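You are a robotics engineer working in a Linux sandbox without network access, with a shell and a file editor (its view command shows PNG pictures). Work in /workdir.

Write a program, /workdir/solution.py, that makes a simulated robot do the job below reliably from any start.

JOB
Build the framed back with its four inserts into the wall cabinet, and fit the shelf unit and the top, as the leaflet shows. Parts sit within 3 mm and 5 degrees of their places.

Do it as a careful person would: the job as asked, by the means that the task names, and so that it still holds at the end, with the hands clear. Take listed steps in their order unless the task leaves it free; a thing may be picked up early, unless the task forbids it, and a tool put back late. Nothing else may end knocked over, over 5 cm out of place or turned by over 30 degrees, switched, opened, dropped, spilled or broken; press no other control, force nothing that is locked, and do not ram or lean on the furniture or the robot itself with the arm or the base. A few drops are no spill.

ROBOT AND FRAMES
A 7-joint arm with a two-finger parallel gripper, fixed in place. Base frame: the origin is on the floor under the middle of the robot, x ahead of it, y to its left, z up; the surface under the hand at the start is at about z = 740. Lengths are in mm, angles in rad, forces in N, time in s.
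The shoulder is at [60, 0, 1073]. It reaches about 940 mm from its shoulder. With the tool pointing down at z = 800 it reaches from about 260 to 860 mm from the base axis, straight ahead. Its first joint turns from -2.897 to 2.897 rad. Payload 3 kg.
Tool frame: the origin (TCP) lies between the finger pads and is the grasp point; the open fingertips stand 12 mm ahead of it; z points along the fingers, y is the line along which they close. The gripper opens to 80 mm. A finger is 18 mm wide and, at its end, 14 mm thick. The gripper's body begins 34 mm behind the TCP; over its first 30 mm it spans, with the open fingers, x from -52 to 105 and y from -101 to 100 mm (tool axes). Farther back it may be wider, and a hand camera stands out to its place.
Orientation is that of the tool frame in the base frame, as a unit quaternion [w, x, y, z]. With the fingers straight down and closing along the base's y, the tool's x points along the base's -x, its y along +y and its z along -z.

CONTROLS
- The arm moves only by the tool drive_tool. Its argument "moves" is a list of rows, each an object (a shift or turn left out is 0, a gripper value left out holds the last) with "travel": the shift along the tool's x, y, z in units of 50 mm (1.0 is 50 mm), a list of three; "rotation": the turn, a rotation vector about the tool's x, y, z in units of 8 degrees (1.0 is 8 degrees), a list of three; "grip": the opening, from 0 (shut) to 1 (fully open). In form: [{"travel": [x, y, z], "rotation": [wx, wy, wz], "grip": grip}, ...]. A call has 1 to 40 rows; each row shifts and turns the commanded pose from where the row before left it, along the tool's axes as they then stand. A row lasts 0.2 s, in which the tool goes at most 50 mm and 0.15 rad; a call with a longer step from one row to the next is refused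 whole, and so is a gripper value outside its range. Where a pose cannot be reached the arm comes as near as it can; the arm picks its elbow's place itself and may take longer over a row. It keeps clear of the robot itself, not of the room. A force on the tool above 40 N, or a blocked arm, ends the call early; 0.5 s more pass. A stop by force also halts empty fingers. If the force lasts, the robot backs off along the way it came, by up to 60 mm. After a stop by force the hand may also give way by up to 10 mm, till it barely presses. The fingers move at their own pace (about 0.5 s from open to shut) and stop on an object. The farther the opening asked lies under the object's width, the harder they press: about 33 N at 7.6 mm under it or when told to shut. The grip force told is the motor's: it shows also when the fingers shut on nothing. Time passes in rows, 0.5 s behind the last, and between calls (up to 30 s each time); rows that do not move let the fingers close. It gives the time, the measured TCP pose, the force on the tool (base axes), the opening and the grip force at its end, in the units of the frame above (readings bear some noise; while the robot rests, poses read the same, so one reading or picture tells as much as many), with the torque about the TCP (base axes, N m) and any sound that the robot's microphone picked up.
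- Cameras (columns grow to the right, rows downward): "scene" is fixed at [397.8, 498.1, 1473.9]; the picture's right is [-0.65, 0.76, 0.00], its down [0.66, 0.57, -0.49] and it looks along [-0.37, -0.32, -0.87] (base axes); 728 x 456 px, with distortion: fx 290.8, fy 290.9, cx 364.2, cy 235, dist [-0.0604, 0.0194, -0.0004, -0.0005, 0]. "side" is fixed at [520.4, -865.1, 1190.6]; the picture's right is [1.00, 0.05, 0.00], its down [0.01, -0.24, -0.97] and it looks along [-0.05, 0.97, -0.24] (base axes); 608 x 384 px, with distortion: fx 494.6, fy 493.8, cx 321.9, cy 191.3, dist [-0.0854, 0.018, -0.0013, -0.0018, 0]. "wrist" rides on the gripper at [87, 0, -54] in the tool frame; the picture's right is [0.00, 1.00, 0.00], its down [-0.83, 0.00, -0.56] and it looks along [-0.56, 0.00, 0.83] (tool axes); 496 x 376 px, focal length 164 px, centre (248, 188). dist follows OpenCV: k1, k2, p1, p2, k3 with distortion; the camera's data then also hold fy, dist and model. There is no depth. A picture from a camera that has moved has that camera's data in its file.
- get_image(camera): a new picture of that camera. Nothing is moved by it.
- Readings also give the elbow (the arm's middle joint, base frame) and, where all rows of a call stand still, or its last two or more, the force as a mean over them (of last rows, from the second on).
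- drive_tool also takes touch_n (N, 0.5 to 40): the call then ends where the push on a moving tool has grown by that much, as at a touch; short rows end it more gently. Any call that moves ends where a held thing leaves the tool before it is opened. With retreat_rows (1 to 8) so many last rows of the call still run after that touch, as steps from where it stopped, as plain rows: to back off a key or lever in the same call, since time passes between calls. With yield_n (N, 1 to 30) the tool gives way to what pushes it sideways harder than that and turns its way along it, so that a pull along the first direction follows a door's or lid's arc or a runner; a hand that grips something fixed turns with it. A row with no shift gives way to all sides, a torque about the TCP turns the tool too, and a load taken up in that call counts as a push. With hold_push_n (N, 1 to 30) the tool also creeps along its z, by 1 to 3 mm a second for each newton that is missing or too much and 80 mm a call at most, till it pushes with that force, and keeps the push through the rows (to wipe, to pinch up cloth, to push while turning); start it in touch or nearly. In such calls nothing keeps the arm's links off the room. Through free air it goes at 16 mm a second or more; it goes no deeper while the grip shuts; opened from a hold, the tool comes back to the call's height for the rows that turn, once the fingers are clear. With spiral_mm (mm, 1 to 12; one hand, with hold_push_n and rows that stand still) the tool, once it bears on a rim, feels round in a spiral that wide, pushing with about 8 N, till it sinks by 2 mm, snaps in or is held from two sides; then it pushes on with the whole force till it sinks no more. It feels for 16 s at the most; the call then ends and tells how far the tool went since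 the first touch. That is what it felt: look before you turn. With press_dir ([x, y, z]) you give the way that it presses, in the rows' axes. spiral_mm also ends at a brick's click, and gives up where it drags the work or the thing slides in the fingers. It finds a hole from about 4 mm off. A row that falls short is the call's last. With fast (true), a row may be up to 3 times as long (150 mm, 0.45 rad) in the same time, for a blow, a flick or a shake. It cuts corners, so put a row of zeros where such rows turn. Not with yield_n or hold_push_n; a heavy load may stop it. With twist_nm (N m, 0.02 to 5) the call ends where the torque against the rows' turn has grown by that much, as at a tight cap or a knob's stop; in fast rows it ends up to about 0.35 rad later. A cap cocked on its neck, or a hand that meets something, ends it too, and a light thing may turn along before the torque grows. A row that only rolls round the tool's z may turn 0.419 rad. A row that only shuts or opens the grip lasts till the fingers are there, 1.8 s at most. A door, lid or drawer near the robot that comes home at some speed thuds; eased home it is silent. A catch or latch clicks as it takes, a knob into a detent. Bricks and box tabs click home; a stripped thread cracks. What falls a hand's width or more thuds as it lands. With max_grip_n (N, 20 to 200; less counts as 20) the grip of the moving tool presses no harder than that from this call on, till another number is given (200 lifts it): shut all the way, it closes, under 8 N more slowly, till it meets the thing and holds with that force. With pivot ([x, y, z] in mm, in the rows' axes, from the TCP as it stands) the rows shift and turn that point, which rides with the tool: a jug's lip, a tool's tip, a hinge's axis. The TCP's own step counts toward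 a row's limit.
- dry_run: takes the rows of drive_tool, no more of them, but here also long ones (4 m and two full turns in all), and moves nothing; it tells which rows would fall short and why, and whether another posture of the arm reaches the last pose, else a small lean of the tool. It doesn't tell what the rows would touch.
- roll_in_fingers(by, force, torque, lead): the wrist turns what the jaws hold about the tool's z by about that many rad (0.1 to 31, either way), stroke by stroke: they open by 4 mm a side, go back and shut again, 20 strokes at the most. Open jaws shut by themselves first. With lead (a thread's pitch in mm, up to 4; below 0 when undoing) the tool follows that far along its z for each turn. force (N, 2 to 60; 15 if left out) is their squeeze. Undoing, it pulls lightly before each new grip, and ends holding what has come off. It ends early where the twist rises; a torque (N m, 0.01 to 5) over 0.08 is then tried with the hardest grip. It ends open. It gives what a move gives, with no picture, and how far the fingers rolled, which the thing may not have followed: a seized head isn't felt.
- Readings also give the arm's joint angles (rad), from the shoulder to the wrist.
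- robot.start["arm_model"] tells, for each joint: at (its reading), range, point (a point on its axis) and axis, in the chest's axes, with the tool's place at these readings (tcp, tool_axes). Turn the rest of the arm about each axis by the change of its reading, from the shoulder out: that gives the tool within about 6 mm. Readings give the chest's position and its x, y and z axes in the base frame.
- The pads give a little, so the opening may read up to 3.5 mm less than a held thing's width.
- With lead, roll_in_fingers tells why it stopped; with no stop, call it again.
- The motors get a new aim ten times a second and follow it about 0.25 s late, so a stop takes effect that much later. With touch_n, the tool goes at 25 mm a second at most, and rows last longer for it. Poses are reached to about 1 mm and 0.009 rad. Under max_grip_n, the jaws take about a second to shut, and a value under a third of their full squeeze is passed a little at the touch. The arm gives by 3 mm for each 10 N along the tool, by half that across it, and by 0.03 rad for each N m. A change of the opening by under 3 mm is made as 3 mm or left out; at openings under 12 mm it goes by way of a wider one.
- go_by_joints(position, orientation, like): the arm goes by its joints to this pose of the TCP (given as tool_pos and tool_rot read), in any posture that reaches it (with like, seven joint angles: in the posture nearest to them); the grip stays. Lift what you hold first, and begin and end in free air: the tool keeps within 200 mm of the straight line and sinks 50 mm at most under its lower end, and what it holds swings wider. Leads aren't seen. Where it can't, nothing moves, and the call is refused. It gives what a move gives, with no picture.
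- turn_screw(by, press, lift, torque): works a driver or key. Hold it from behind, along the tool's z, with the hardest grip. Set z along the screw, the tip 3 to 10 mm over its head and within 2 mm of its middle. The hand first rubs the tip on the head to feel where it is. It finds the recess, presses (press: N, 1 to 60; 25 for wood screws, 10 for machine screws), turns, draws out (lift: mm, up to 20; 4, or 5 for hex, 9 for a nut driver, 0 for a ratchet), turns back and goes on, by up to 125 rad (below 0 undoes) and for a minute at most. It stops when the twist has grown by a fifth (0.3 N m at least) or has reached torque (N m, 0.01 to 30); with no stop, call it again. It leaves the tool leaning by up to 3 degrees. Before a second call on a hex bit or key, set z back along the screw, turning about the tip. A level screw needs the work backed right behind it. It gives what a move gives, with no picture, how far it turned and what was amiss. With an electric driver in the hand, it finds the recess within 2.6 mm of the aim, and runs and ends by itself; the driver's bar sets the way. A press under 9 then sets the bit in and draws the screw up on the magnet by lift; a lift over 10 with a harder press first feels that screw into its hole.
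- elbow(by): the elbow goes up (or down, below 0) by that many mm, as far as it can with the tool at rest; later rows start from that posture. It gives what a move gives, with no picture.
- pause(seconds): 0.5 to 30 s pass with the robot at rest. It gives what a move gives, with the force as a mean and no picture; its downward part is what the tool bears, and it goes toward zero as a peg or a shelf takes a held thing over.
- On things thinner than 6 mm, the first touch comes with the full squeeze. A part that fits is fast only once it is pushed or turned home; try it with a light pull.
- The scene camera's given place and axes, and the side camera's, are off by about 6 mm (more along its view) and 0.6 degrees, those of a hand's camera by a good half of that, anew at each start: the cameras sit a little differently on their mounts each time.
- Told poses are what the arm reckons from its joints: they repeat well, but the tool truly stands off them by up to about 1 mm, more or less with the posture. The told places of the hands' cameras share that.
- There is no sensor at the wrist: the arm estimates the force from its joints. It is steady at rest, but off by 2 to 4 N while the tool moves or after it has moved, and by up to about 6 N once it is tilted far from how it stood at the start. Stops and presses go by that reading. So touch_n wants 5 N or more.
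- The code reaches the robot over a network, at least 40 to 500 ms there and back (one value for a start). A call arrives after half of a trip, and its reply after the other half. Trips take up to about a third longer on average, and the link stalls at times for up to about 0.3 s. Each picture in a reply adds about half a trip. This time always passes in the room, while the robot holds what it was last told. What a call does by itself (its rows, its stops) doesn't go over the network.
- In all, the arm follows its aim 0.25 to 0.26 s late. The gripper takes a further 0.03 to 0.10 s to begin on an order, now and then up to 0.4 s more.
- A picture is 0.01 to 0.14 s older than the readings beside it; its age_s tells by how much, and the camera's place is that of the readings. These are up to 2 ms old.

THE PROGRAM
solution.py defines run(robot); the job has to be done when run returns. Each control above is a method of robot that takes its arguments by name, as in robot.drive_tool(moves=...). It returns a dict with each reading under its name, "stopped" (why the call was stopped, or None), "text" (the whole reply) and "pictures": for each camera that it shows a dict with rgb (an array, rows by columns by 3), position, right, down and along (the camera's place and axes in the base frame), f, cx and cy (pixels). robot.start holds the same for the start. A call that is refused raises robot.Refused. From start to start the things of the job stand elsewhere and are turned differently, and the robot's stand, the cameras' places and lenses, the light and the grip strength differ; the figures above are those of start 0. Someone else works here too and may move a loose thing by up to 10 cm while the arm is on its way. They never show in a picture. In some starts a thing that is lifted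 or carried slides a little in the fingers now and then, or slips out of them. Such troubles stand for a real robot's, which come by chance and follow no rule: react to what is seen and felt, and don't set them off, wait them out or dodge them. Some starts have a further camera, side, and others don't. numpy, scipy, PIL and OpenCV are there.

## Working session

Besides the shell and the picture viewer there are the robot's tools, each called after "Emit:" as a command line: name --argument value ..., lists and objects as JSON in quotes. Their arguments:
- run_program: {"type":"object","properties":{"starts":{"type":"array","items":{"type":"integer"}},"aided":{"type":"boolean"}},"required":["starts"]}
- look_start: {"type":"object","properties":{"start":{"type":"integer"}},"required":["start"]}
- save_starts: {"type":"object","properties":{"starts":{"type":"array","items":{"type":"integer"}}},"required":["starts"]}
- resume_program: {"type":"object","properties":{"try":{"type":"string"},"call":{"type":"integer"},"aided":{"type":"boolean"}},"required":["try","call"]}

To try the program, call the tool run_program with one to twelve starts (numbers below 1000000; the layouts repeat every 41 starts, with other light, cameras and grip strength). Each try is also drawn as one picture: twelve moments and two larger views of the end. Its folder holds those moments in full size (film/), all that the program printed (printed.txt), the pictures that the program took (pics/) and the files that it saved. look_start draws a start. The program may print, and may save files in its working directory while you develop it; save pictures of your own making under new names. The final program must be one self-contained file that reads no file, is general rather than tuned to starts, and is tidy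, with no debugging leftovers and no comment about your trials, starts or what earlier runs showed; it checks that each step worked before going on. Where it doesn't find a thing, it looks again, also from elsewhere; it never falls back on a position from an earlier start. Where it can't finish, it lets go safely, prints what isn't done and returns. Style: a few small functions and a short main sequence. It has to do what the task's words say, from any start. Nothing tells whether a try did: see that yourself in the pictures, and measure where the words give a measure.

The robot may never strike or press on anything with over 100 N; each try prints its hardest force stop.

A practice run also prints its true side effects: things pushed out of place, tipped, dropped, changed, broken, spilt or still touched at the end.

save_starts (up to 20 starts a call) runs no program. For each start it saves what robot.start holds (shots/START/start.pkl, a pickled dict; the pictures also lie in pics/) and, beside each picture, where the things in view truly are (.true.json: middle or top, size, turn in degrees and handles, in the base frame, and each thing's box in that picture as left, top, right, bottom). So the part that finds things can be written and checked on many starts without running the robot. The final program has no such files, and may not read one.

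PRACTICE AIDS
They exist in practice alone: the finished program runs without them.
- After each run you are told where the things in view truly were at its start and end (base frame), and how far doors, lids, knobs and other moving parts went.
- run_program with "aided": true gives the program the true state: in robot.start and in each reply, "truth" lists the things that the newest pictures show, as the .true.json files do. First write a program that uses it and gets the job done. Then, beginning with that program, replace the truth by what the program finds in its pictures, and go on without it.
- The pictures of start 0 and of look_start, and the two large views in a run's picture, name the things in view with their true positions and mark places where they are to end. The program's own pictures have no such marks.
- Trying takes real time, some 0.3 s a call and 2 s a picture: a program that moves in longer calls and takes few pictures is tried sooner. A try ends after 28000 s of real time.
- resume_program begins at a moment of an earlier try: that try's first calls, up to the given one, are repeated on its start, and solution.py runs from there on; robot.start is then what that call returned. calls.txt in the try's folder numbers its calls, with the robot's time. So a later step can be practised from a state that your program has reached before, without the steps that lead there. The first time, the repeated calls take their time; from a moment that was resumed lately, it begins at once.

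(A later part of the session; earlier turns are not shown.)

```bash
cd /workdir; cat src/a_geometry.py src/b_vision.py
```

```text
"""Assemble the wall cabinet: framed back with four inserts, shelf unit and top.

Every part is found and measured in the wrist camera's pictures by fitting the edges of a box model.
Lengths are in mm, angles in degrees (joints in rad).
"""
import collections
import contextlib
import functools
import itertools

import cv2
import numpy as np
from numpy.linalg import inv, norm
from scipy.optimize import least_squares
from scipy.spatial import cKDTree
from scipy.spatial.transform import Rotation

BENCH = 740.0


class Trouble(Exception):
    """A step did not work."""


class Unreachable(Trouble):
    """The robot refuses a posture."""


class Dropped(Trouble):
    """The load has left the fingers."""


# ---------------------------------------------------------------- geometry

def pose(x=0, y=0, z=0, rx=0, ry=0, rz=0):
    """Transform from a shift and a rotation vector."""
    T = np.eye(4)
    T[:3, :3] = cv2.Rodrigues(np.radians([float(rx), ry, rz]))[0]
    T[:3, 3] = x, y, z
    return T


def offset(A, B):
    """Shift and rotation vector that lead from A to B, in A's axes."""
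    T = inv(A) @ B
    return np.r_[T[:3, 3], Rotation.from_matrix(T[:3, :3]).as_rotvec(degrees=True)]


def raised(place, height):
    return pose(z=height) @ place


def apply(T, points):
    return np.asarray(points) @ T[:3, :3].T + T[:3, 3]


LIES = pose(), pose(rx=180), pose(ry=90), pose(ry=-90), pose(rx=90), pose(rx=-90)     # upright, overturned, on end, flat


def lie(place):
    """The number of the way to lie that a pose is nearest to; 0 is upright."""
    return int(np.argmax([turn[2, :3] @ place[2, :3] for turn in LIES]))


def resting(shape, turn):
    """The pose of a shape that is turned so and rests on the level z = 0, with its middle over the origin."""
    return pose(*-apply(turn, shape.middle)[:2], -apply(turn, shape.points)[:, 2].min()) @ turn


def distance(points, boxes):
    """Distance of each point from the nearest box, negative inside."""
    out = np.maximum(boxes[:, :, 0] - points[..., None, :], points[..., None, :] - boxes[:, :, 1])
    return (norm(np.maximum(out, 0), axis=-1) + np.minimum(out.max(-1), 0)).min(-1)


def carve(box, hole):
    """The boxes that remain of a box when a hole is cut out."""
    if (np.minimum(box[:, 1], hole[:, 1]) <= np.maximum(box[:, 0], hole[:, 0])).any():
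        return [box]
    pieces, rest = [], box.copy()
    for axis, end in itertools.product((2, 1, 0), (0, 1)):
        if rest[axis, 0] < hole[axis, end] < rest[axis, 1]:
            pieces.append(rest.copy())
            pieces[-1][axis, 1 - end] = rest[axis, end] = hole[axis, end]
    return pieces


class Shape:
    """Boxes (x0, x1, y0, y1, z0, z1) less holes, with sample points on the outer edges; round pins have none."""

    def __init__(self, add, cut=(), pins=(), step=2.0):
        self.hull = self.boxes = np.sort(np.reshape(add, (-1, 3, 2)).astype(float))
        for hole in np.sort(np.reshape(cut, (-1, 3, 2))):
            self.boxes = np.array([piece for box in self.boxes for piece in carve(box, hole)])
        self.low, self.high = self.hull[:, :, 0].min(0), self.hull[:, :, 1].max(0)
        self.middle, self.radius = (self.low + self.high) / 2, norm(self.high - self.low) / 2
        found = []
        for axis in range(3):
            ticks = [np.unique(self.boxes[:, k]) for k in range(3)]
            ticks[axis] = np.concatenate([np.linspace(a, b, 2 * int(np.ceil((b - a) / step)) + 1)[1::2]
                                          for a, b in zip(ticks[axis], ticks[axis][1:])])
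            order = np.roll(range(3), 2 - axis)
            lines = np.stack(np.meshgrid(*ticks, indexing="ij"), -1).transpose(*order, 3).reshape(-1, len(ticks[axis]), 3)
            quadrants = np.insert([[1, 1], [1, -1], [-1, 1], [-1, -1]], axis, 0, axis=1)
            for line in lines:
                solid = distance(line[:, None] + 0.01 * quadrants, self.boxes) < 0
                on = solid.sum(1) == 1
                found.append(np.c_[line, -(solid @ quadrants), [[axis, len(found)]] * len(line)][on])
        found = np.concatenate(found)
        self.points, self.outward = found[:, :3], found[:, 3:6]
        self.axis, self.edge = found[:, 6:].astype(int).T
        self.boxes = np.r_[self.boxes, np.sort(np.reshape(pins, (-1, 3, 2)))]


def mirrored(*boxes):
    return [b for x0, x1, *rest in boxes for b in ((x0, x1, *rest), (-x1, -x0, *rest))]


CARCASS = Shape([(-160, 160, -60, 60, 0, 14)] + mirrored((140, 154, -52.6, 54, 14, 205)),
                [(-146.6, 146.6, -52.6, -39.4, 7, 205), (-5.8, 5.8, -34.7, 47, 10, 14), (128.2, 140, -34.7, 47, 10, 14)],
                mirrored((144, 150, -21, -15, 205, 213), (144, 150, 29, 35, 205, 213)))
BOTTOM_RAIL = Shape([(-146, 146, -6, 6, 0, 30)], [(-140.6, 140.6, -2.6, 2.6, 24, 30), (-7.5, 7.5, -2.6, 2.6, 19, 24)])
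TOP_RAIL = Shape([(-146, 146, -6, 6, 0, 30)], [(-140.6, 140.6, -2.6, 2.6, 0, 6)])
MID_RAIL = Shape([(-117.5, 117.5, -6, 6, 0, 28), (-123.5, 123.5, -2, 2, 6, 22)],
                 [(-117.5, 117.5, -2.6, 2.6, 0, 6), (-117.5, 117.5, -2.6, 2.6, 22, 28), (-7.5, 7.5, -2.6, 2.6, 17, 22)])
STILE = Shape([(-14, 14, -6, 6, 11, 155), (-6, 8, -2, 2, 0, 166)], [(-14, -7, -2.6, 2.6, 11, 155)])
MUNTIN = Shape([(-13, 13, -6, 6, 11, 69), (-7, 7, -2, 2, 0, 80)], mirrored((7, 13, -2.6, 2.6, 11, 69)))
INSERT = Shape([(-57.5, 57.5, -2, 2, 0, 69)])
SHELF = Shape([(-72, -62, -40, 40, 0, 96), (62, 72, -40, 40, 0, 72), (-62, 62, -40, 40, 66, 72), (-62, 62, -40, 40, 33, 39)])
TOP = Shape([(-160, 160, -60, 60, 0, 12), (-110, 110, -52, -40, 12, 38)])
POST_RACK = Shape([(-22, 22, -97, 97, 0, 16)],
                  [(x - 7.6, x + 7.6, y - 2.6, y + 2.6, 5, 16) for x, y in ((0, -81), (0, -27), (-1, 27), (1, 81))])
INSERT_RACK = Shape([(-66.7, 66.7, -86.2, 86.2, 0, 15)], [(-58.1, 58.1, y - 2.6, y + 2.6, 3, 15) for y in (-75, -25, 25, 75)])
SCRAP = Shape([(-57.5, 57.5, -34.5, 34.5, 0, 4)])
LEAFLET = Shape([(-211, 211, 0, 3, 0, 300)], step=15)
# As seen from the post rack, which is screwed to the bench: the scrap tray with the chest of drawers, and the bench's dark top.
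FURNITURE = Shape([(720, 826, -88, 70, 0, 24), (-570, -88, -900, -194, 0, 144)], step=15)
BENCH_TOP = Shape([(-245, 815, -122, 530, -1, 0)], step=50)
NAMES = {CARCASS: "carcass", BOTTOM_RAIL: "bottom rail", TOP_RAIL: "top rail", MID_RAIL: "middle rail", STILE: "stile",
         MUNTIN: "muntin", INSERT: "insert", SHELF: "shelf unit", TOP: "top", POST_RACK: "post rack",
         INSERT_RACK: "insert rack", SCRAP: "split insert", LEAFLET: "leaflet", FURNITURE: "furniture"}
RAILS = BOTTOM_RAIL, MID_RAIL, TOP_RAIL
POSTS = STILE, MUNTIN
FLAT = *POSTS, INSERT
CHERRY = INSERT, SCRAP                                      # of red wood
SYMMETRIC = *RAILS, MUNTIN, INSERT, INSERT_RACK, SCRAP      # the same when turned round
REVERSIBLE = *FLAT, MID_RAIL                                # the same when overturned


@functools.cache
def fingers(opening):
    """The two fingers, in the tool frame."""
    return Shape([(-w, w, side * opening / 2, side * (opening / 2 + t), z0, z1) for side in (1, -1)
                  for w, t, z0, z1 in ((9, 15, -6, 12), (10.5, 21, -20, -6), (10.5, 27, -34, -20))], step=50)


@functools.cache
def hand(opening):
    """The fingers with the gripper's body and its camera."""
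    body = [(-22, 22, -102, 102, -50, -34), (-32, 32, -102, 102, -100, -50), (-53, -25, -25, 25, -98, -45),
            (70, 112, -16, 16, -82, -42), (30, 80, -6, 6, -105, -60)]
    return Shape([*fingers(opening).hull.reshape(-1, 6), *body], step=6)


class Thing:
    """A shape with a place in the room or, if it has a carrier (a rack, the carcass, the arm), on that."""

    def __init__(self, shape, place=None, carrier=None):
        self.shape, self.place, self.carrier = shape, place, carrier

    @property
    def pose(self):
        return self.carrier.pose @ self.place if self.carrier else self.place

    @pose.setter
    def pose(self, value):
        self.place = inv(self.carrier.pose) @ value if self.carrier else value

    @property
    def middle(self):
        return apply(self.pose, self.shape.middle)

    @property
    def name(self):
        return NAMES.get(self.shape)


def without(part, scene):
    return [thing for thing in scene if thing is not part]


def first(shape, scene):
    return next((thing for thing in scene if thing.shape is shape), None)


def riders(carrier, scene):
    return [thing for thing in scene if thing.carrier is carrier]


# ---------------------------------------------------------------- vision

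MOUNT = pose(86.6, 0, -54) @ pose(ry=-34.21) @ pose(rz=90)
FREE_ROWS = 298                     # the gripper's body hides the rows below
RESTING = (3, 3, 0.7, 0.15, 0.15, 1.5)      # how far off a guess may be, for a thing that stands on the bench
TUMBLED = (4, 4, 4, 6, 6, 3), (2, 2, 2, 3, 3, 1)      # and, in two rounds, for one that lies anyhow


class View:
    """A wrist picture, with the tool's pose and the camera's mount on it."""

    def __init__(self, picture, position, opening, mount):
        self.image = picture["rgb"].astype("f4")
        red, green = np.log(self.image[..., 0] + 25), np.log(self.image[..., 1] + 25)
        self.lightness, self.redness = (red + green) / 2, 2.5 * (red - green)
        self.f, self.centre = picture["f"], np.array([picture["cx"], picture["cy"]]) - 0.5
        axes = Rotation.from_matrix(np.transpose([picture[k] for k in ("right", "down", "along")])).as_matrix()
        self.tool = pose(*position)
        self.tool[:3, :3] = axes @ MOUNT[:3, :3].T
        self.mount = mount
        self.free = np.zeros(self.lightness.shape, bool)
        self.free[5:FREE_ROWS, 5:-5] = True
        self.free &= ~self.cover([Thing(fingers(round(opening)), self.tool)], 3)

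    def cover(self, things, margin=0):
        """The pixels in which the view shows any of some things, and those within a margin of them."""
        mask = np.zeros(self.lightness.shape, "u1")
        for thing in things:
            for box in thing.shape.hull:
                points = apply(inv(self.camera) @ thing.pose, list(itertools.product(*np.linspace(*box.T, 4).T)))
                if len(points := points[points[:, 2] > 10]):
                    cv2.fillConvexPoly(mask, cv2.convexHull(self.pixels(points).round().astype("i4")), 1)
        return cv2.dilate(mask, np.ones((2 * margin + 1,) * 2, "u1")) > 0

    @property
    def camera(self):
        return self.tool @ self.mount

    def pixels(self, points):
        return (self.centre + self.f * points[..., :2] / np.maximum(points[..., 2:], 1)).astype("f4")

    def frames(self, points):
        """Whether points, given in the camera's frame, fall within the picture and clear of the fingers."""
        u = self.pixels(points).clip(0, np.array(self.free.shape[::-1]) - 1).astype(int)
        return (points[..., 2] > 15) & self.free[u[..., 1], u[..., 0]]

    def brightness(self, grid, red=False):
        """Log brightness, or redness, at a grid of points, and a weight that tells how well each is seen."""
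        points = apply(inv(self.camera), grid)
        level = cv2.remap(self.redness if red else self.lightness, self.pixels(points), None, cv2.INTER_LINEAR)
        return level, self.frames(points) * 300 / (norm(points, axis=2) + 100)

    def unhidden(self, points, things):
        """Whether no thing stands between the camera and each point."""
        free = np.ones(len(points), bool)
        for thing in things:
            back = inv(thing.pose)
            eye = apply(back, self.camera[:3, 3])
            times = (thing.shape.boxes - eye[:, None]) / (apply(back, points[free]) - eye + 1e-9)[:, None, :, None]
            enter, leave = times.min(3).max(2), times.max(3).min(2)
            free[free] = ~((enter < leave) & (enter < 1) & (leave > 0)).any(1)
        return free


class Edges:
    """The samples of a thing's edges that a view shows, and how they move in it as the thing moves in a frame."""

    def __init__(self, view, thing, scene, frame):
        shape, to_camera = thing.shape, inv(view.camera) @ thing.pose
        points = apply(to_camera, shape.points)
        stride = 1 + int(np.median(norm(points, axis=1)) / 170)
        i = np.flatnonzero(view.frames(points))[::stride]
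        screens = [thing] + without(thing, scene)
        i = i[view.unhidden(apply(thing.pose, shape.points[i] + 0.03 * shape.outward[i]), screens)]
        self.view, self.edge, self.pixels, points = view, shape.edge[i], view.pixels(points[i]), points[i]
        along = view.pixels(points + to_camera[:3, :3].T[shape.axis[i]]) - self.pixels
        length = norm(along, axis=1) + 1e-9
        self.normal = along[:, ::-1] * (1, -1) / length[:, None]
        self.worth = np.minimum(length * stride / 1.5, 1)
        a, b = cKDTree(self.pixels).query_pairs(3, output_type="ndarray").T
        crowded = abs(((self.pixels[a] - self.pixels[b]) * self.normal[a]).sum(1)) > 0.25
        self.worth[np.r_[a[crowded], b[crowded]]] *= 0.15
        depth, to_frame = points[:, 2:], inv(frame) @ view.camera
        slope = view.f / depth * np.c_[self.normal, -(self.normal * points[:, :2] / depth).sum(1)]
        outward = shape.outward[i] @ thing.pose[:3, :3].T
        self.darker = np.sign((slope @ view.camera[:2, :3].T * outward[:, :2]).sum(1)) * (abs(outward[:, 2]) > 0.5)
        slope = slope @ to_frame[:3, :3].T
        self.jacobian = np.c_[slope, np.radians(np.cross(apply(to_frame, points), slope))]

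    def steps(self, reach):
        """Size and contrast of the picture's steps along each normal, every half pixel up to reach + 0.5.

        A level face is brighter than what lies beside it, so a step the other way counts for less.
        """
        across, profile = np.arange(-reach - 1, reach + 1.1, 0.5)[:, None] * self.normal[:, None], 0
        for side in (-1.2, 0, 1.2):
            at = ((self.pixels + side * self.normal[:, ::-1] * (1, -1))[:, None] + across).astype("f4")
            profile = profile + cv2.remap(self.view.image, at[..., 0], at[..., 1], cv2.INTER_CUBIC) / 3
        change = profile[:, 2:] - profile[:, :-2]
        size = norm(change, axis=2)
        wrong_way = change.sum(2) * self.darker[:, None] > 0
        return size, size / (norm(profile[:, 1:-1], axis=2) + 50) * np.where(wrong_way, 0.35, 1)

    def errors(self, tolerance=0.4, reach=2):
        """How far along each normal the nearest clear step lies, its weight, and how far it confirms the sample."""
        size, contrast = self.steps(reach)
        at = np.arange(-reach, reach + 0.1, 0.5)
        contrast = contrast[:, 1:-1] * (size[:, 1:-1] >= size[:, :-2]) * (size[:, 1:-1] > size[:, 2:])
        row, k = np.arange(len(size)), (contrast * np.exp(-2 * (at / reach) ** 2)).argmax(1)
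        before, peak, after = size[row, k], size[row, k + 1], size[row, k + 2]
        error = at[k] + (0.25 * (before - after) / np.minimum(before - 2 * peak + after, -1e-6)).clip(-0.5, 0.5)
        distinct = (contrast[row, k] / 0.08 - 0.25).clip(0, 1)
        variance = 0.25 ** 2 + 0.1 ** 2 * np.bincount(self.edge, self.worth * distinct)[self.edge]
        weight = self.worth * distinct ** 2 / variance / (1 + (error / tolerance) ** 2) ** 2
        return error, weight, self.worth * distinct / (1 + (error / 0.7) ** 4)


def in_sight(thing, views, scene):
    """Whether some views should show a good part of a thing's edges."""
    return sum(Edges(view, thing, scene, np.eye(4)).worth.sum() for view in views) > 60


def vote(sets, sigma):
    """The shift, of about sigma at most, that lays the most edge samples on steps in the pictures."""
    jacobian, worth = np.concatenate([e.jacobian for e in sets]), np.concatenate([e.worth for e in sets])
    reach = int(min(24, 2.5 * norm(jacobian * sigma, axis=1).max())) + 1
    table = np.concatenate([e.steps(reach)[1] for e in sets])
    table = worth[:, None] * table / (table + 0.15)
    table[:, (0, -1)] = 0
    rows, dice = np.arange(len(table))[::1 + len(table) // 500], np.random.default_rng(0)
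    best = np.zeros((1, 6))
    for spread, count in ((1, 3000), (0.3, 30), (0.1, 30), (0.04, 20)):
        tries = np.r_[best, np.repeat(best, count, 0) + spread * dice.normal(size=(len(best) * count, 6))]
        cells = (2 * (tries * sigma) @ jacobian[rows].T + 2 * reach + 1.5).astype(int).clip(0, table.shape[1] - 1)
        merit = table[rows, cells].sum(1) * (1 - 0.004 * np.square(tries).sum(1))
        best = tries[np.argsort(-merit)[:30]]
    return best[0] * sigma


def fit(thing, views, scene, sigma=RESTING, frame=None, carried=()):
    """Move a thing's model onto its edges in the views; sigma tells how far off it may be along the frame's axes.

    The edges of things that it carries may help. Returns the share of the visible edges that the pictures confirm.
    """
    start, shift, score, prior = thing.pose, np.zeros(6), 0, np.diag(1 / np.square(sigma))
    frame = pose(*thing.middle) if frame is None else frame
    for turn in range(5):
        sets = [e for view in views for t in (thing, *carried) if len((e := Edges(view, t, scene, frame)).edge)]
        if not sets:
            return 0
        if turn == 0:
            shift = vote(sets, np.array(sigma))
        else:
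            jacobian = np.concatenate([e.jacobian for e in sets])
            error, weight, confirmed = np.hstack([e.errors(1.6 / turn) for e in sets])
            shift += np.linalg.solve(prior + jacobian.T * weight @ jacobian, jacobian.T @ (weight * error) - prior @ shift)
            score = confirmed.sum() / (3 + sum(e.worth.sum() for e in sets))
        thing.pose = frame @ pose(*shift) @ inv(frame) @ start
    return score


def slipped(load, views, scene, slide, pivot):
    """Place in the hand of a flat part that may have slid down or pivoted, by at most so much.

    It is seen edge-on, so only its cross edges tell; the upper ones decide, as no background can mimic them.
    """
    shape, view, pads = load.shape, views[-1], pose(*inv(load.place)[:3, 3])
    i = (shape.axis == 1) & (abs(shape.points[:, 1]) < 5.2) & (shape.points[:, 0] * load.place[0, 0] > -20)
    i[i] = view.unhidden(apply(load.pose, shape.points[i] + 0.03 * shape.outward[i]), [load])
    upper = shape.points[i, 2] > shape.middle[2]
    if upper.all() or not upper.any():
        return load.place
    slips = np.array(list(itertools.product(np.arange(-slide, 0.8, 0.25), np.arange(-pivot, pivot + 0.1, 0.2))))
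    places = load.place @ pads @ np.array([pose(z=z, ry=turn) for z, turn in slips]) @ inv(pads)
    points = shape.points[i] @ places[:, :3, :3].transpose(0, 2, 1) + places[:, None, :3, 3]
    u, evidence = view.pixels(apply(inv(view.mount), points)), 1
    for image in (cv2.blur(np.log(v.image + 20), (3, 1)) for v in views):
        fine = cv2.filter2D(image, -1, np.array([-1, -1, -1, 5, 6, 0, -6, -5, 1, 1, 1])[:, None] / 12)
        step = norm(cv2.remap(fine, u, None, cv2.INTER_CUBIC), axis=2)
        evidence = np.minimum(evidence, step / (step + 0.15))
    clear = view.unhidden(apply(view.tool, points).reshape(-1, 3) - (0, 0, 4), scene).reshape(points.shape[:2])
    evidence = np.where(clear & (u[..., 1] < FREE_ROWS + 8), evidence, 0.25)
    top, bottom = evidence[:, upper].mean(1), evidence[:, ~upper].mean(1)
    merit = top + bottom / 2 - abs(slips) @ (0.003, 0.008)
    best, still = merit.argmax(), (abs(slips) <= (0.5, 0.3)).all(1)
    gain = top[best] - top[still].max()
    print("   slip", slips[best], "%.2f %.2f %+.2f" % (top[best], bottom[best], gain))
    return places[best] if gain > 0.12 else load.place


def brightness_slopes(views, corner, size, cell, height, red):
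    """Which way it grows brighter on a level plane: as the views agree, and by the darkest that any of them shows."""
    def slope(level, scale):
        level = cv2.GaussianBlur(level, (0, 0), 0.7)
        both = np.array([cv2.Sobel(level, -1, 1, 0), cv2.Sobel(level, -1, 0, 1)])
        return both / (norm(both, axis=0) + scale)

    x, y = np.meshgrid(np.arange(size) * cell, np.arange(size) * cell)
    grid = np.dstack([x + corner[0], y + corner[1], np.full(x.shape, height)])
    total, count, darkest = 0, 0.3, np.float32(6)
    for view in views:
        level, weight = view.brightness(grid, red)
        total, count = total + weight * slope(level, 0.3), count + weight
        darkest = np.where(weight > 0, np.minimum(darkest, level), darkest)
    return (total / count + slope(darkest, 1) * (count > 0.9)) / 2


def outline(shape, rest):
    """Points on the rims of the faces that look up as the shape lies, and their directions into these faces."""
    faces = shape.outward[:, :, None] * rest[:3, :3].T
    upper = faces[np.arange(len(faces)), faces[:, :, 2].argmax(1)]
    sideways = faces.sum(1) - upper
    beside = shape.points + 0.1 * sideways @ rest[:3, :3]
    above = shape.points[:, None] + np.outer(np.arange(2, 80, 4), rest[2, :3])
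    keep = np.flatnonzero((upper[:, 2] > 0.4) & (distance(beside, shape.hull) > 0.05)
                          & (distance(above, shape.hull).min(1) > 0))
    edges = [keep[shape.edge[keep] == edge] for edge in np.unique(shape.edge[keep])]
    keep = np.concatenate([e[np.linspace(0, len(e) - 1, int(1.5 * len(e) ** 0.5) + 1).astype(int)] for e in edges])
    return apply(rest, shape.points[keep]), -sideways[keep, :2] / norm(sideways[keep, :2], axis=1, keepdims=True)


def candidates(shape, rest, views, centre, radius):
    """Likely poses of a shape that lies as in rest, but shifted and turned: where its outline fits the views."""
    rest = pose(*-apply(rest, shape.middle)[:2]) @ rest
    points, inward = outline(shape, rest)
    cell = 5.0 if shape.radius > 220 else 3.0
    margin, size = int(shape.radius / cell) + 2, int(2 * radius / cell) + 1
    corner = np.asarray(centre[:2]) - radius
    heights, level = np.unique(2 * (points[:, 2] / 2).round(), return_inverse=True)
    slopes = [brightness_slopes(views, corner - margin * cell, size + 2 * margin, cell, h, shape in CHERRY) for h in heights]
    best, best_yaw = np.zeros((2, size, size), "i2")
    for yaw in range(0, 360, 2):
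        turn = pose(rz=yaw)[:2, :2].T
        spots = (points[:, :2] @ turn / cell).round().astype(int) + margin
        maps, total = {}, np.zeros_like(best)
        for (x, y), k, way in zip(spots, level, inward @ turn):
            key = (k, *way.round(2))
            if key not in maps:
                maps[key] = (100 * np.tensordot(way, slopes[k], 1)).astype("i2")
            total += maps[key][y:y + size, x:x + size]
        best_yaw[total > best] = yaw
        best = np.maximum(best, total)
    for _ in range(7):
        _, peak, _, (x, y) = cv2.minMaxLoc(best)
        place = pose(*corner + cell * np.array([x, y]), rz=best_yaw[y, x])
        footprint = cv2.convexHull(((apply(place, points)[:, :2] - corner) / cell).round().astype("i4"))
        cv2.polylines(cv2.fillConvexPoly(best, footprint, 0), [footprint], True, 0, 3)
        yield peak / 100 / len(points), place @ rest


def traces(view, shape, scene):
    """For each pixel: 1 where it has a shape's colour, 0 where something else explains that, and down to -1 where it has not."""
    bench = view.cover([Thing(BENCH_TOP, first(FURNITURE, scene).pose)])
    level, middle, spread = (view.redness, 0.58, 0.12) if shape in CHERRY else (view.redness + view.lightness, 0.5, 0.25)
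    colour = ((level - np.median(level[bench & view.free & ~view.cover(scene, 3)]) - middle) / spread).clip(-1, 1)
    alike = [thing for thing in scene if shape not in CHERRY or thing.shape in (*CHERRY, FURNITURE, LEAFLET)]
    weight = np.where(colour > 0, bench & ~view.cover(alike, 2), np.where(view.cover(scene), 0.3, 1))
    return (colour * weight * view.free).astype("f4")


class Silhouettes:
    """How well the silhouette of a shape covers its traces in some views, whichever way it lies."""

    def __init__(self, shape, views, scene):
        self.shape, self.dice = shape, np.random.default_rng(0)
        self.tables = [(view, traces(view, shape, scene)) for view in views]
        points = self.dice.uniform(shape.low - 0.5, shape.high + 0.5, (40000, 3))
        points = points[abs(distance(points, shape.hull)) < 0.5][:300]
        self.normals = 100 * (distance(points[:, None] + 0.01 * np.eye(3), shape.hull) - distance(points, shape.hull)[:, None])
        self.points = points - shape.middle

    def overlap(self, middles, turns, unknown=0):
        """The traces that the shape covers in each of many poses, and the whole area that it covers."""
        covered = area = 0
        for view, table in self.tables:
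            at, axes = apply(inv(view.camera), middles), view.camera[:3, :3].T @ turns
            facing = (-(at / norm(at, axis=1, keepdims=True))[:, None] @ axes)[:, 0] @ self.normals.T
            found = cv2.remap(table, view.pixels(self.points @ axes.transpose(0, 2, 1) + at[:, None]), None, cv2.INTER_LINEAR)
            covered += (np.where(found, found, unknown) * facing.clip(0)).sum(1)
            area += facing.clip(0).sum(1)
        return covered, area

    def likeness(self, place):
        return 0.1 + 0.7 * np.divide(*self.overlap(apply(place, [self.shape.middle]), place[None, :3, :3], 0.3))[0]

    def search(self, centre, radius):
        """The poses near a point that cover the most, found by climbing from many random ones."""
        middles = self.dice.uniform((-radius, -radius, 0), (radius, radius, 90), (200, 300, 3)) + (*centre[:2], BENCH)
        hits = sum(cv2.remap(table, view.pixels(apply(inv(view.camera), middles)), None, 0) for view, table in self.tables)
        middles = middles.reshape(-1, 3)[np.argsort(-hits.ravel())[:2000], None]
        turns = Rotation.random(2000, self.dice).as_matrix()[:, None]
        arms = np.sqrt(np.square(self.points).sum(1).mean() - np.square(self.points).mean(0))
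        for count, step in zip(np.geomspace(200, 10, 24).astype(int), np.geomspace(9, 0.7, 24)):
            middles[..., 2] = np.maximum(middles[..., 2], BENCH - (turns[:, :, 2] @ self.points.T).min(2))
            merit = self.overlap(middles.reshape(-1, 3), turns.reshape(-1, 3, 3))[0].reshape(len(middles), -1)
            chains = np.argsort(-merit.max(1))[:count]
            middles, turns = middles[chains, merit[chains].argmax(1), None], turns[chains, merit[chains].argmax(1), None]
            moves = step * self.dice.normal(size=(count, 14, 6)) * self.dice.uniform(size=(count, 14, 1)) * (np.arange(14) > 0)[:, None]
            middles = middles + moves[..., :3]
            turns = turns @ Rotation.from_rotvec(moves[..., 3:].reshape(-1, 3) / arms).as_matrix().reshape(count, 14, 3, 3)
        return [pose(*middle, *Rotation.from_matrix(turn).as_rotvec(degrees=True)) @ pose(*-self.shape.middle)
                for middle, turn in zip(middles[:, 0], turns[:, 0])]
```

```bash
cd /workdir; cat src/c_arm.py src/d_survey.py
```

```text
# ---------------------------------------------------------------- arm

DOWN = pose(ry=180)                 # fingers down, camera looking along +x
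SHOULDER = np.array([60.0, 0.0, 1073.0])
LINKS = [pose(rx=twist) @ pose(x=a, z=d) for a, d, twist in
         ((0, 0, 0), (0, 0, -90), (0, 316, 90), (82.5, 0, 90), (-82.5, 384, -90), (0, 0, 90), (88, 0, 90))]
FLANGE = pose(z=207, rz=135)
JOINT_SIGN = np.array([1, 1, 1, -1, 1, -1, 1])
JOINT_ZERO = np.array([0, 0, 0, 0, 0, np.pi, np.pi / 4])
JOINT_LOW = np.array([-2.85, -1.71, -2.85, 0.6, -2.85, -0.56, -3.63])
JOINT_HIGH = np.array([2.78, 1.71, 2.85, 3.02, 2.85, 3.11, 2.06])
ARM_BALLS = {3: [(0, 0, 0, 75), (-82, 95, 0, 62)],
             4: [(0, 0, -260, 62), (0, 0, -220, 62), (0, 50, -180, 52), (0, 75, -140, 42), (0, 85, -100, 42),
                 (0, 85, -55, 45), (0, 70, 0, 62), (0, 0, 0, 55)],
             5: [(45, 0, 0, 55), (88, 35, 0, 48), (88, -15, 0, 48)],
             6: [(0, 0, 70, 46), (0, 0, 95, 46), (35, 35, 82, 35), (52, 52, 85, 28)]}


def link_poses(joints):
    """The frames of the seven links and, last, of the tool."""
    frames, T = [], pose(*SHOULDER)
    for link, angle in zip(LINKS, joints * JOINT_SIGN + JOINT_ZERO):
        c, s = np.cos(angle), np.sin(angle)
        T = T @ link @ np.array([[c, -s, 0, 0], [s, c, 0, 0], [0, 0, 1, 0], [0, 0, 0, 1]])
        frames.append(T)
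    return np.array(frames + [T @ FLANGE])


def solve(tool, joints):
    """The joint angles nearest to the given ones that put the tool there, or None; the elbow must not go far back."""
    for _ in range(25):
        frames = link_poses(joints)
        at = frames[-1]
        error = np.r_[(tool - at)[:3, 3] / 300, cv2.Rodrigues(tool[:3, :3] @ at[:3, :3].T)[0].ravel()]
        if abs(error).max() < 2e-4:
            return joints if frames[3, 0, 3] > -45 else None
        axes = frames[:7, :3, 2] * JOINT_SIGN[:, None]
        J = np.c_[np.cross(axes, at[:3, 3] - frames[:7, :3, 3]) / 300, axes].T
        step = J.T @ np.linalg.solve(J @ J.T + 1e-4 * np.eye(6), error)
        joints = np.clip(joints + step * min(1, 0.5 / abs(step).max()), JOINT_LOW, JOINT_HIGH)
    return None


def bearing(point):
    return np.degrees(np.arctan2(point[1] - SHOULDER[1], point[0] - SHOULDER[0]))


def postures(tool, swivels=(0, 0.6, -0.6, 1.2, -1.2)):
    """Joint angles for a tool pose: with the elbow up, then with it more and more to the side."""
    wrist = apply(tool, (0, 0, -207))
    span, shoulder = norm(wrist - SHOULDER), apply(inv(tool), SHOULDER)
    for swivel in swivels if np.hypot(shoulder[2] + 207, norm(shoulder[:2]) - 88) < 717 else ():
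        lean = (span - 480) / 350
        seed = np.array([np.radians(bearing(wrist)) - swivel * (0.8 - 0.4 * lean), lean + 0.2 * abs(swivel), swivel,
                         2.4 - 1.4 * lean, 0, 1, 0])
        seed[6] = (np.radians(offset(link_poses(seed)[-1], tool)[5]) + 3.93) % (2 * np.pi) - 3.93
        joints = solve(tool, np.clip(seed, JOINT_LOW, JOINT_HIGH))
        if joints is not None:
            yield joints


def between(start, end, step, turn):
    """Poses along the straight way from start to end, at most step and turn apart."""
    way = offset(start, end)
    count = int(max(norm(way[:3]) / step, norm(way[3:]) / turn)) + 1
    return [start @ pose(*way * k / count) for k in range(1, count + 1)]


def gap(a, b, limit=40):
    """Distance between two things, as far as it is under the limit."""
    least = limit
    for one, other in ((a, b), (b, a)):
        points = apply(inv(other.pose) @ one.pose, one.shape.points)
        near = ((points > other.shape.low - least) & (points < other.shape.high + least)).all(1)
        least = distance(points[near], other.shape.boxes).min(initial=least)
    return least


def hand_room(tool, opening, scene, load=None):
    """How near the hand and its load come to the bench or a thing."""
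    moving = [Thing(hand(round(opening)), tool)] + ([Thing(load.shape, tool @ load.place)] if load else [])
    least = min(40, *(apply(m.pose, m.shape.points)[:, 2].min() - BENCH for m in moving))
    for mover, thing in itertools.product(moving, scene):
        if least > -5 and norm(mover.middle - thing.middle) < mover.shape.radius + thing.shape.radius + least:
            least = gap(mover, thing, least)
    return least


def arm_room(joints, scene):
    """How near the arm's links come to the bench or a thing."""
    frames = link_poses(joints)
    centres = np.concatenate([apply(frames[k], np.array(balls)[:, :3]) for k, balls in ARM_BALLS.items()])
    radii = np.concatenate(list(ARM_BALLS.values()))[:, 3]
    distances = [centres[:, 2] - BENCH] + [distance(apply(inv(t.pose), centres), t.shape.hull) for t in scene]
    return (distances - radii).min()


class Arm:
    """The robot's controls in terms of poses: pose is where the tool is, aim where it was told to be."""

    def __init__(self, robot):
        self.robot, self.mount, self.lag = robot, MOUNT.copy(), np.zeros(3)
        self.load = self.home = None
        self.read(robot.start)
        self.aim = self.pose

    def read(self, reply):
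        self.joints, self.opening = np.array(reply["joint angles"]), reply["gripper_width"]
        self.pose = pose(*reply["tool_pos"])
        self.pose[:3, :3] = Rotation.from_quat(reply["tool_rot"], scalar_first=True).as_matrix()
        if self.load and self.opening < 1.5:
            self.aim = self.pose
            raise Dropped(f"the {self.load.name} slipped out of the fingers")
        return reply["stopped"]

    def look(self):
        self.read(self.robot.pause(seconds=0.5))
        picture = self.robot.get_image(camera="wrist")["pictures"]["wrist"]
        view = View(picture, self.pose[:3, 3], self.opening, self.mount)
        self.pose = view.tool
        return view

    def grip(self, opening):
        self.read(self.robot.drive_tool(moves=[{"grip": opening / 80}]))

    def slide(self, *targets, step=40, **options):
        """Go straight from target to target; returns why the arm stopped early, if it did."""
        way = [self.aim]
        for target in targets:
            way += between(way[-1], target, step, min(6, 2 * step))
        rows = [{"travel": list(d[:3] / 50), "rotation": list(d[3:] / 8)} for d in map(offset, way, way[1:])]
        for k in range(0, len(rows), 40):
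            if stopped := self.read(self.robot.drive_tool(moves=rows[k:k + 40], **options)):
                self.aim, self.lag = self.pose, np.zeros(3)
                return stopped
        self.aim = way[-1]
        return None

    def swing(self, joints):
        """Go to a posture by the joints, in shorter swings if the robot refuses a long one."""
        tool = link_poses(joints)[-1]
        turn = Rotation.from_matrix(tool[:3, :3]).as_quat(scalar_first=True)
        try:
            stopped = self.read(self.robot.go_by_joints(position=list(tool[:3, 3]), orientation=list(turn), like=list(joints)))
        except self.robot.Refused as refusal:
            if abs(joints - self.joints).max() < 0.8:
                raise Unreachable(f"the arm cannot go there: {refusal}") from None
            self.swing((self.joints + joints) / 2)
            return self.swing(joints)
        self.aim = self.pose if stopped else tool
        if stopped:
            raise Trouble(f"the arm was stopped: {stopped}")


# ---------------------------------------------------------------- survey

def viewpoint(azimuth, radius, height, heading=0, pitch=0, roll=0):
    """Tool pose in polar coordinates about the shoulder; with heading 0 the camera looks outward."""
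    return (pose(*SHOULDER[:2], BENCH + height, rz=np.clip(azimuth, -95, 95)) @ pose(x=radius, rz=heading)
            @ pose(ry=pitch) @ pose(rx=roll) @ DOWN)


def look_from(arm, tools):
    views = []
    for tool in tools:
        for joints in itertools.islice(postures(tool), 1):
            with contextlib.suppress(Unreachable):
                arm.swing(joints)
                views.append(arm.look())
    return views


def calibrate(arm, carcass, views):
    """Find how the camera sits on the hand, such that all views agree on where the carcass stands."""
    for sigma in ((5, 5, 4, 0.4, 0.4, 0.6), (1.5, 1.5, 1.5, 0.2, 0.2, 0.2), (0.5, 0.5, 0.5, 0.1, 0.1, 0.1)):
        seen = []
        for view in views:
            twin = Thing(CARCASS, carcass.pose)
            if fit(twin, [view], [], sigma) > 0.45:
                edges = Edges(view, twin, [], twin.pose)
                seen.append((view.tool, inv(view.camera) @ twin.pose, edges.jacobian, *edges.errors()[:2]))
        if len(seen) < 4:
            raise Trouble("the carcass is not seen well enough")

        def disagreement(x):
            mount, place = MOUNT @ pose(*x[:6]), carcass.pose @ pose(*x[6:])
            misses = [np.sqrt(weight) * (jacobian @ offset(tool @ mount @ relative, place) - error)
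                      for tool, relative, jacobian, error, weight in seen]
            return np.r_[*misses, x[:6] / (4, 4, 4, 0.4, 0.4, 0.4), (place[2, 3] - BENCH) / 2]

        x = least_squares(disagreement, np.zeros(12), loss="soft_l1", f_scale=0.4).x
        arm.mount[:], carcass.pose = MOUNT @ pose(*x[:6]), carcass.pose @ pose(*x[6:])


def grooves_agree(thing, views, scene):
    """Whether the narrow faces of a rail or stile are darker along their middles just where its model has grooves."""
    shape, total = thing.shape, 0
    length, across = (2, 0) if shape is STILE else (0, 2)
    for rim, inward in ((shape.low, 1), (shape.high, -1)):
        grid = np.zeros((3, 41, 3)) + shape.middle
        grid[..., length] += np.linspace(-0.7, 0.7, 41) * (shape.high - shape.middle)[length]
        grid[..., 1], grid[..., across] = [[-4.3], [0], [4.3]], rim[across] - 0.05 * inward
        sign = 1 if distance(grid[1, 20], shape.boxes) > 1 else -1
        grid = apply(thing.pose, grid)
        for view in views:
            level, weight = view.brightness(grid)
            weight = weight.min(0) * view.unhidden(grid[0], [thing] + scene) * view.unhidden(grid[2], [thing] + scene)
            total += sign * weight ** 4 @ (level[0] / 2 + level[2] / 2 - level[1] - 0.045)
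    return total > 0 or (shape is MID_RAIL and lie(thing.pose) > 1)


def whole(insert, views, scene):
    """Whether a view shows the middle of an insert's face, and no dark line runs along it."""
    x, z = np.meshgrid(np.linspace(-25, 25, 11), np.linspace(19, 50, 32))
    grid, depths = apply(insert.pose, np.dstack([x, 0 * x, z])), [(0, 1)]
    for view in views:
        level, weight = view.brightness(grid)
        if view.unhidden(grid.reshape(-1, 3) + (0, 0, 5), scene).all():
            depths.append((weight.min(), np.median(np.median(level, 0) - level.min(0))))
    print("    crack", np.round(max(depths), 2))
    return max(depths)[1] < 0.15


def apart(thing, scene, slack):
    """Whether a thing keeps out of the bench and all other things, but for some slack."""
    return apply(thing.pose, thing.shape.points)[:, 2].min() > BENCH - 2 * slack and all(
        gap(thing, other, 0) > -slack and distance(apply(inv(other.pose), thing.middle), other.shape.hull) > -2.5
        and norm(thing.middle - other.middle) > 15 for other in scene)


def twins(shape, place):
    """The poses in which a shape has nearly the same outline as in this one."""
    middle, overturned = pose(*shape.middle), place @ resting(shape, LIES[1])
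    if shape in (BOTTOM_RAIL, TOP_RAIL) and lie(place):
        return place, overturned
    place = overturned if shape in REVERSIBLE and lie(place) == 1 else place
    return (place, place @ middle @ pose(rz=180) @ inv(middle))[:1 if shape in (*SYMMETRIC, LEAFLET) else 2]


def locate(thing, guesses, views, others, least=0.8):
    """Place a thing among others at the best of some guesses, each a likeness and a pose; returns whether any is good."""
    best = (least, None)
    for likeness, guess in sorted(guesses, key=lambda guess: -guess[0]):
        level = abs(guess[2, :3]).max() > 0.99999
        for twin in (Thing(thing.shape, place) for place in twins(thing.shape, guess)):
            if likeness + 0.9 > best[0] and apart(twin, others, 8):
                score = [fit(twin, views, others, sigma) for sigma in ((RESTING,) if level else TUMBLED)][-1]
                merit = likeness + score * apart(twin, others, 3.5) - 0.04 * (not level)
                if (thing.shape in (*RAILS, STILE) and not grooves_agree(twin, views, others)
                        or thing.shape is INSERT and lie(guess) > 3 and not whole(twin, views, others)):
                    merit -= 0.5
                print("   ", thing.name, lie(guess), round(likeness, 2), round(merit, 2), twin.middle.round(), twin.pose[2, :3])
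                best = max(best, (merit, twin.pose), key=lambda b: b[0])
    thing.place = best[1]
    return best[1] is not None


def filled(rack, contents):
    """A rack with its contents, as one shape."""
    return Shape([*rack.hull, *(apply(place, box.T).T.round(2) for shape, place in contents for box in shape.hull)])


CONTENTS = {POST_RACK: [(MUNTIN, pose(0, -81, 5)), (MUNTIN, pose(0, -27, 5)),
                        (STILE, pose(0, 27, 5, rz=180)), (STILE, pose(0, 81, 5))],
            INSERT_RACK: [(INSERT, pose(0, y, 3)) for y in (-75, -25, 25, 75)]}


def find_things(views, scene):
    """Add the things that the views show and the scene lacks; returns the names of needed ones that are still missing."""
    centre = apply(pose(*scene[0].middle, rz=bearing(scene[0].middle)), (150, 0, 0))
    missing = []
    for shape in (LEAFLET, TOP, SHELF, INSERT_RACK, POST_RACK, *RAILS, SCRAP):
        if first(shape, scene):
            continue
        contents = CONTENTS.get(shape, ())
        thing = Thing(filled(shape, contents) if contents else shape)
        rest = pose(z=BENCH + 3, rx=-30) if shape is LEAFLET else pose(z=BENCH)
        if locate(thing, candidates(thing.shape, rest, views, centre, 560), views, scene, 1.1 if shape is SCRAP else 0.8):
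            thing.shape = shape
            scene += [thing] + [Thing(part, place, thing) for part, place in contents]
        elif shape is not SCRAP:
            missing.append(NAMES[shape])
    return missing


def find_carcass(arm, scene):
    """Find the carcass and calibrate the camera on it; returns the views taken."""
    azimuth, carcass, views = bearing(arm.pose[:3, 3]), Thing(CARCASS), []
    arm.slide(raised(arm.aim, max(0, BENCH + 390 - arm.pose[2, 3])))
    for turns in ((-36, 0, 36), (-70, -18, 18, 70)):
        views += look_from(arm, [viewpoint(azimuth + a, 420, 390, -a / 2) for a in turns])
        if locate(carcass, candidates(CARCASS, pose(z=BENCH), views, viewpoint(azimuth, 480, 0)[:2, 3], 550), views, scene):
            break
    else:
        raise Trouble("the carcass is not found")
    azimuth, radius = bearing(carcass.middle), norm((carcass.middle - SHOULDER)[:2])
    views += look_from(arm, [viewpoint(azimuth, radius, 320, heading) for heading in (-90, 0, 90, 180)])
    views += look_from(arm, [viewpoint(azimuth + a, min(radius + 200, 640), 400, 180, 20, 0.7 * a) for a in (22, -22)])
    calibrate(arm, carcass, views)
    scene.append(carcass)
    return views


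def survey(arm, scene):
    """Fill the scene with all things on the bench; the carcass leads the list."""
    views = find_carcass(arm, scene)
    for turns in ((), (-30, 30), (15, -15)):
        azimuths = bearing(scene[0].middle) + np.array(turns)
        views += look_from(arm, [viewpoint(a, 600, 390, heading) for a in azimuths for heading in (-80, 0, 80)])
        missing = find_things(views, scene)
        if not missing:
            scene.append(Thing(FURNITURE, first(POST_RACK, scene).pose))
            return
    raise Trouble("not found: " + ", ".join(missing))
```

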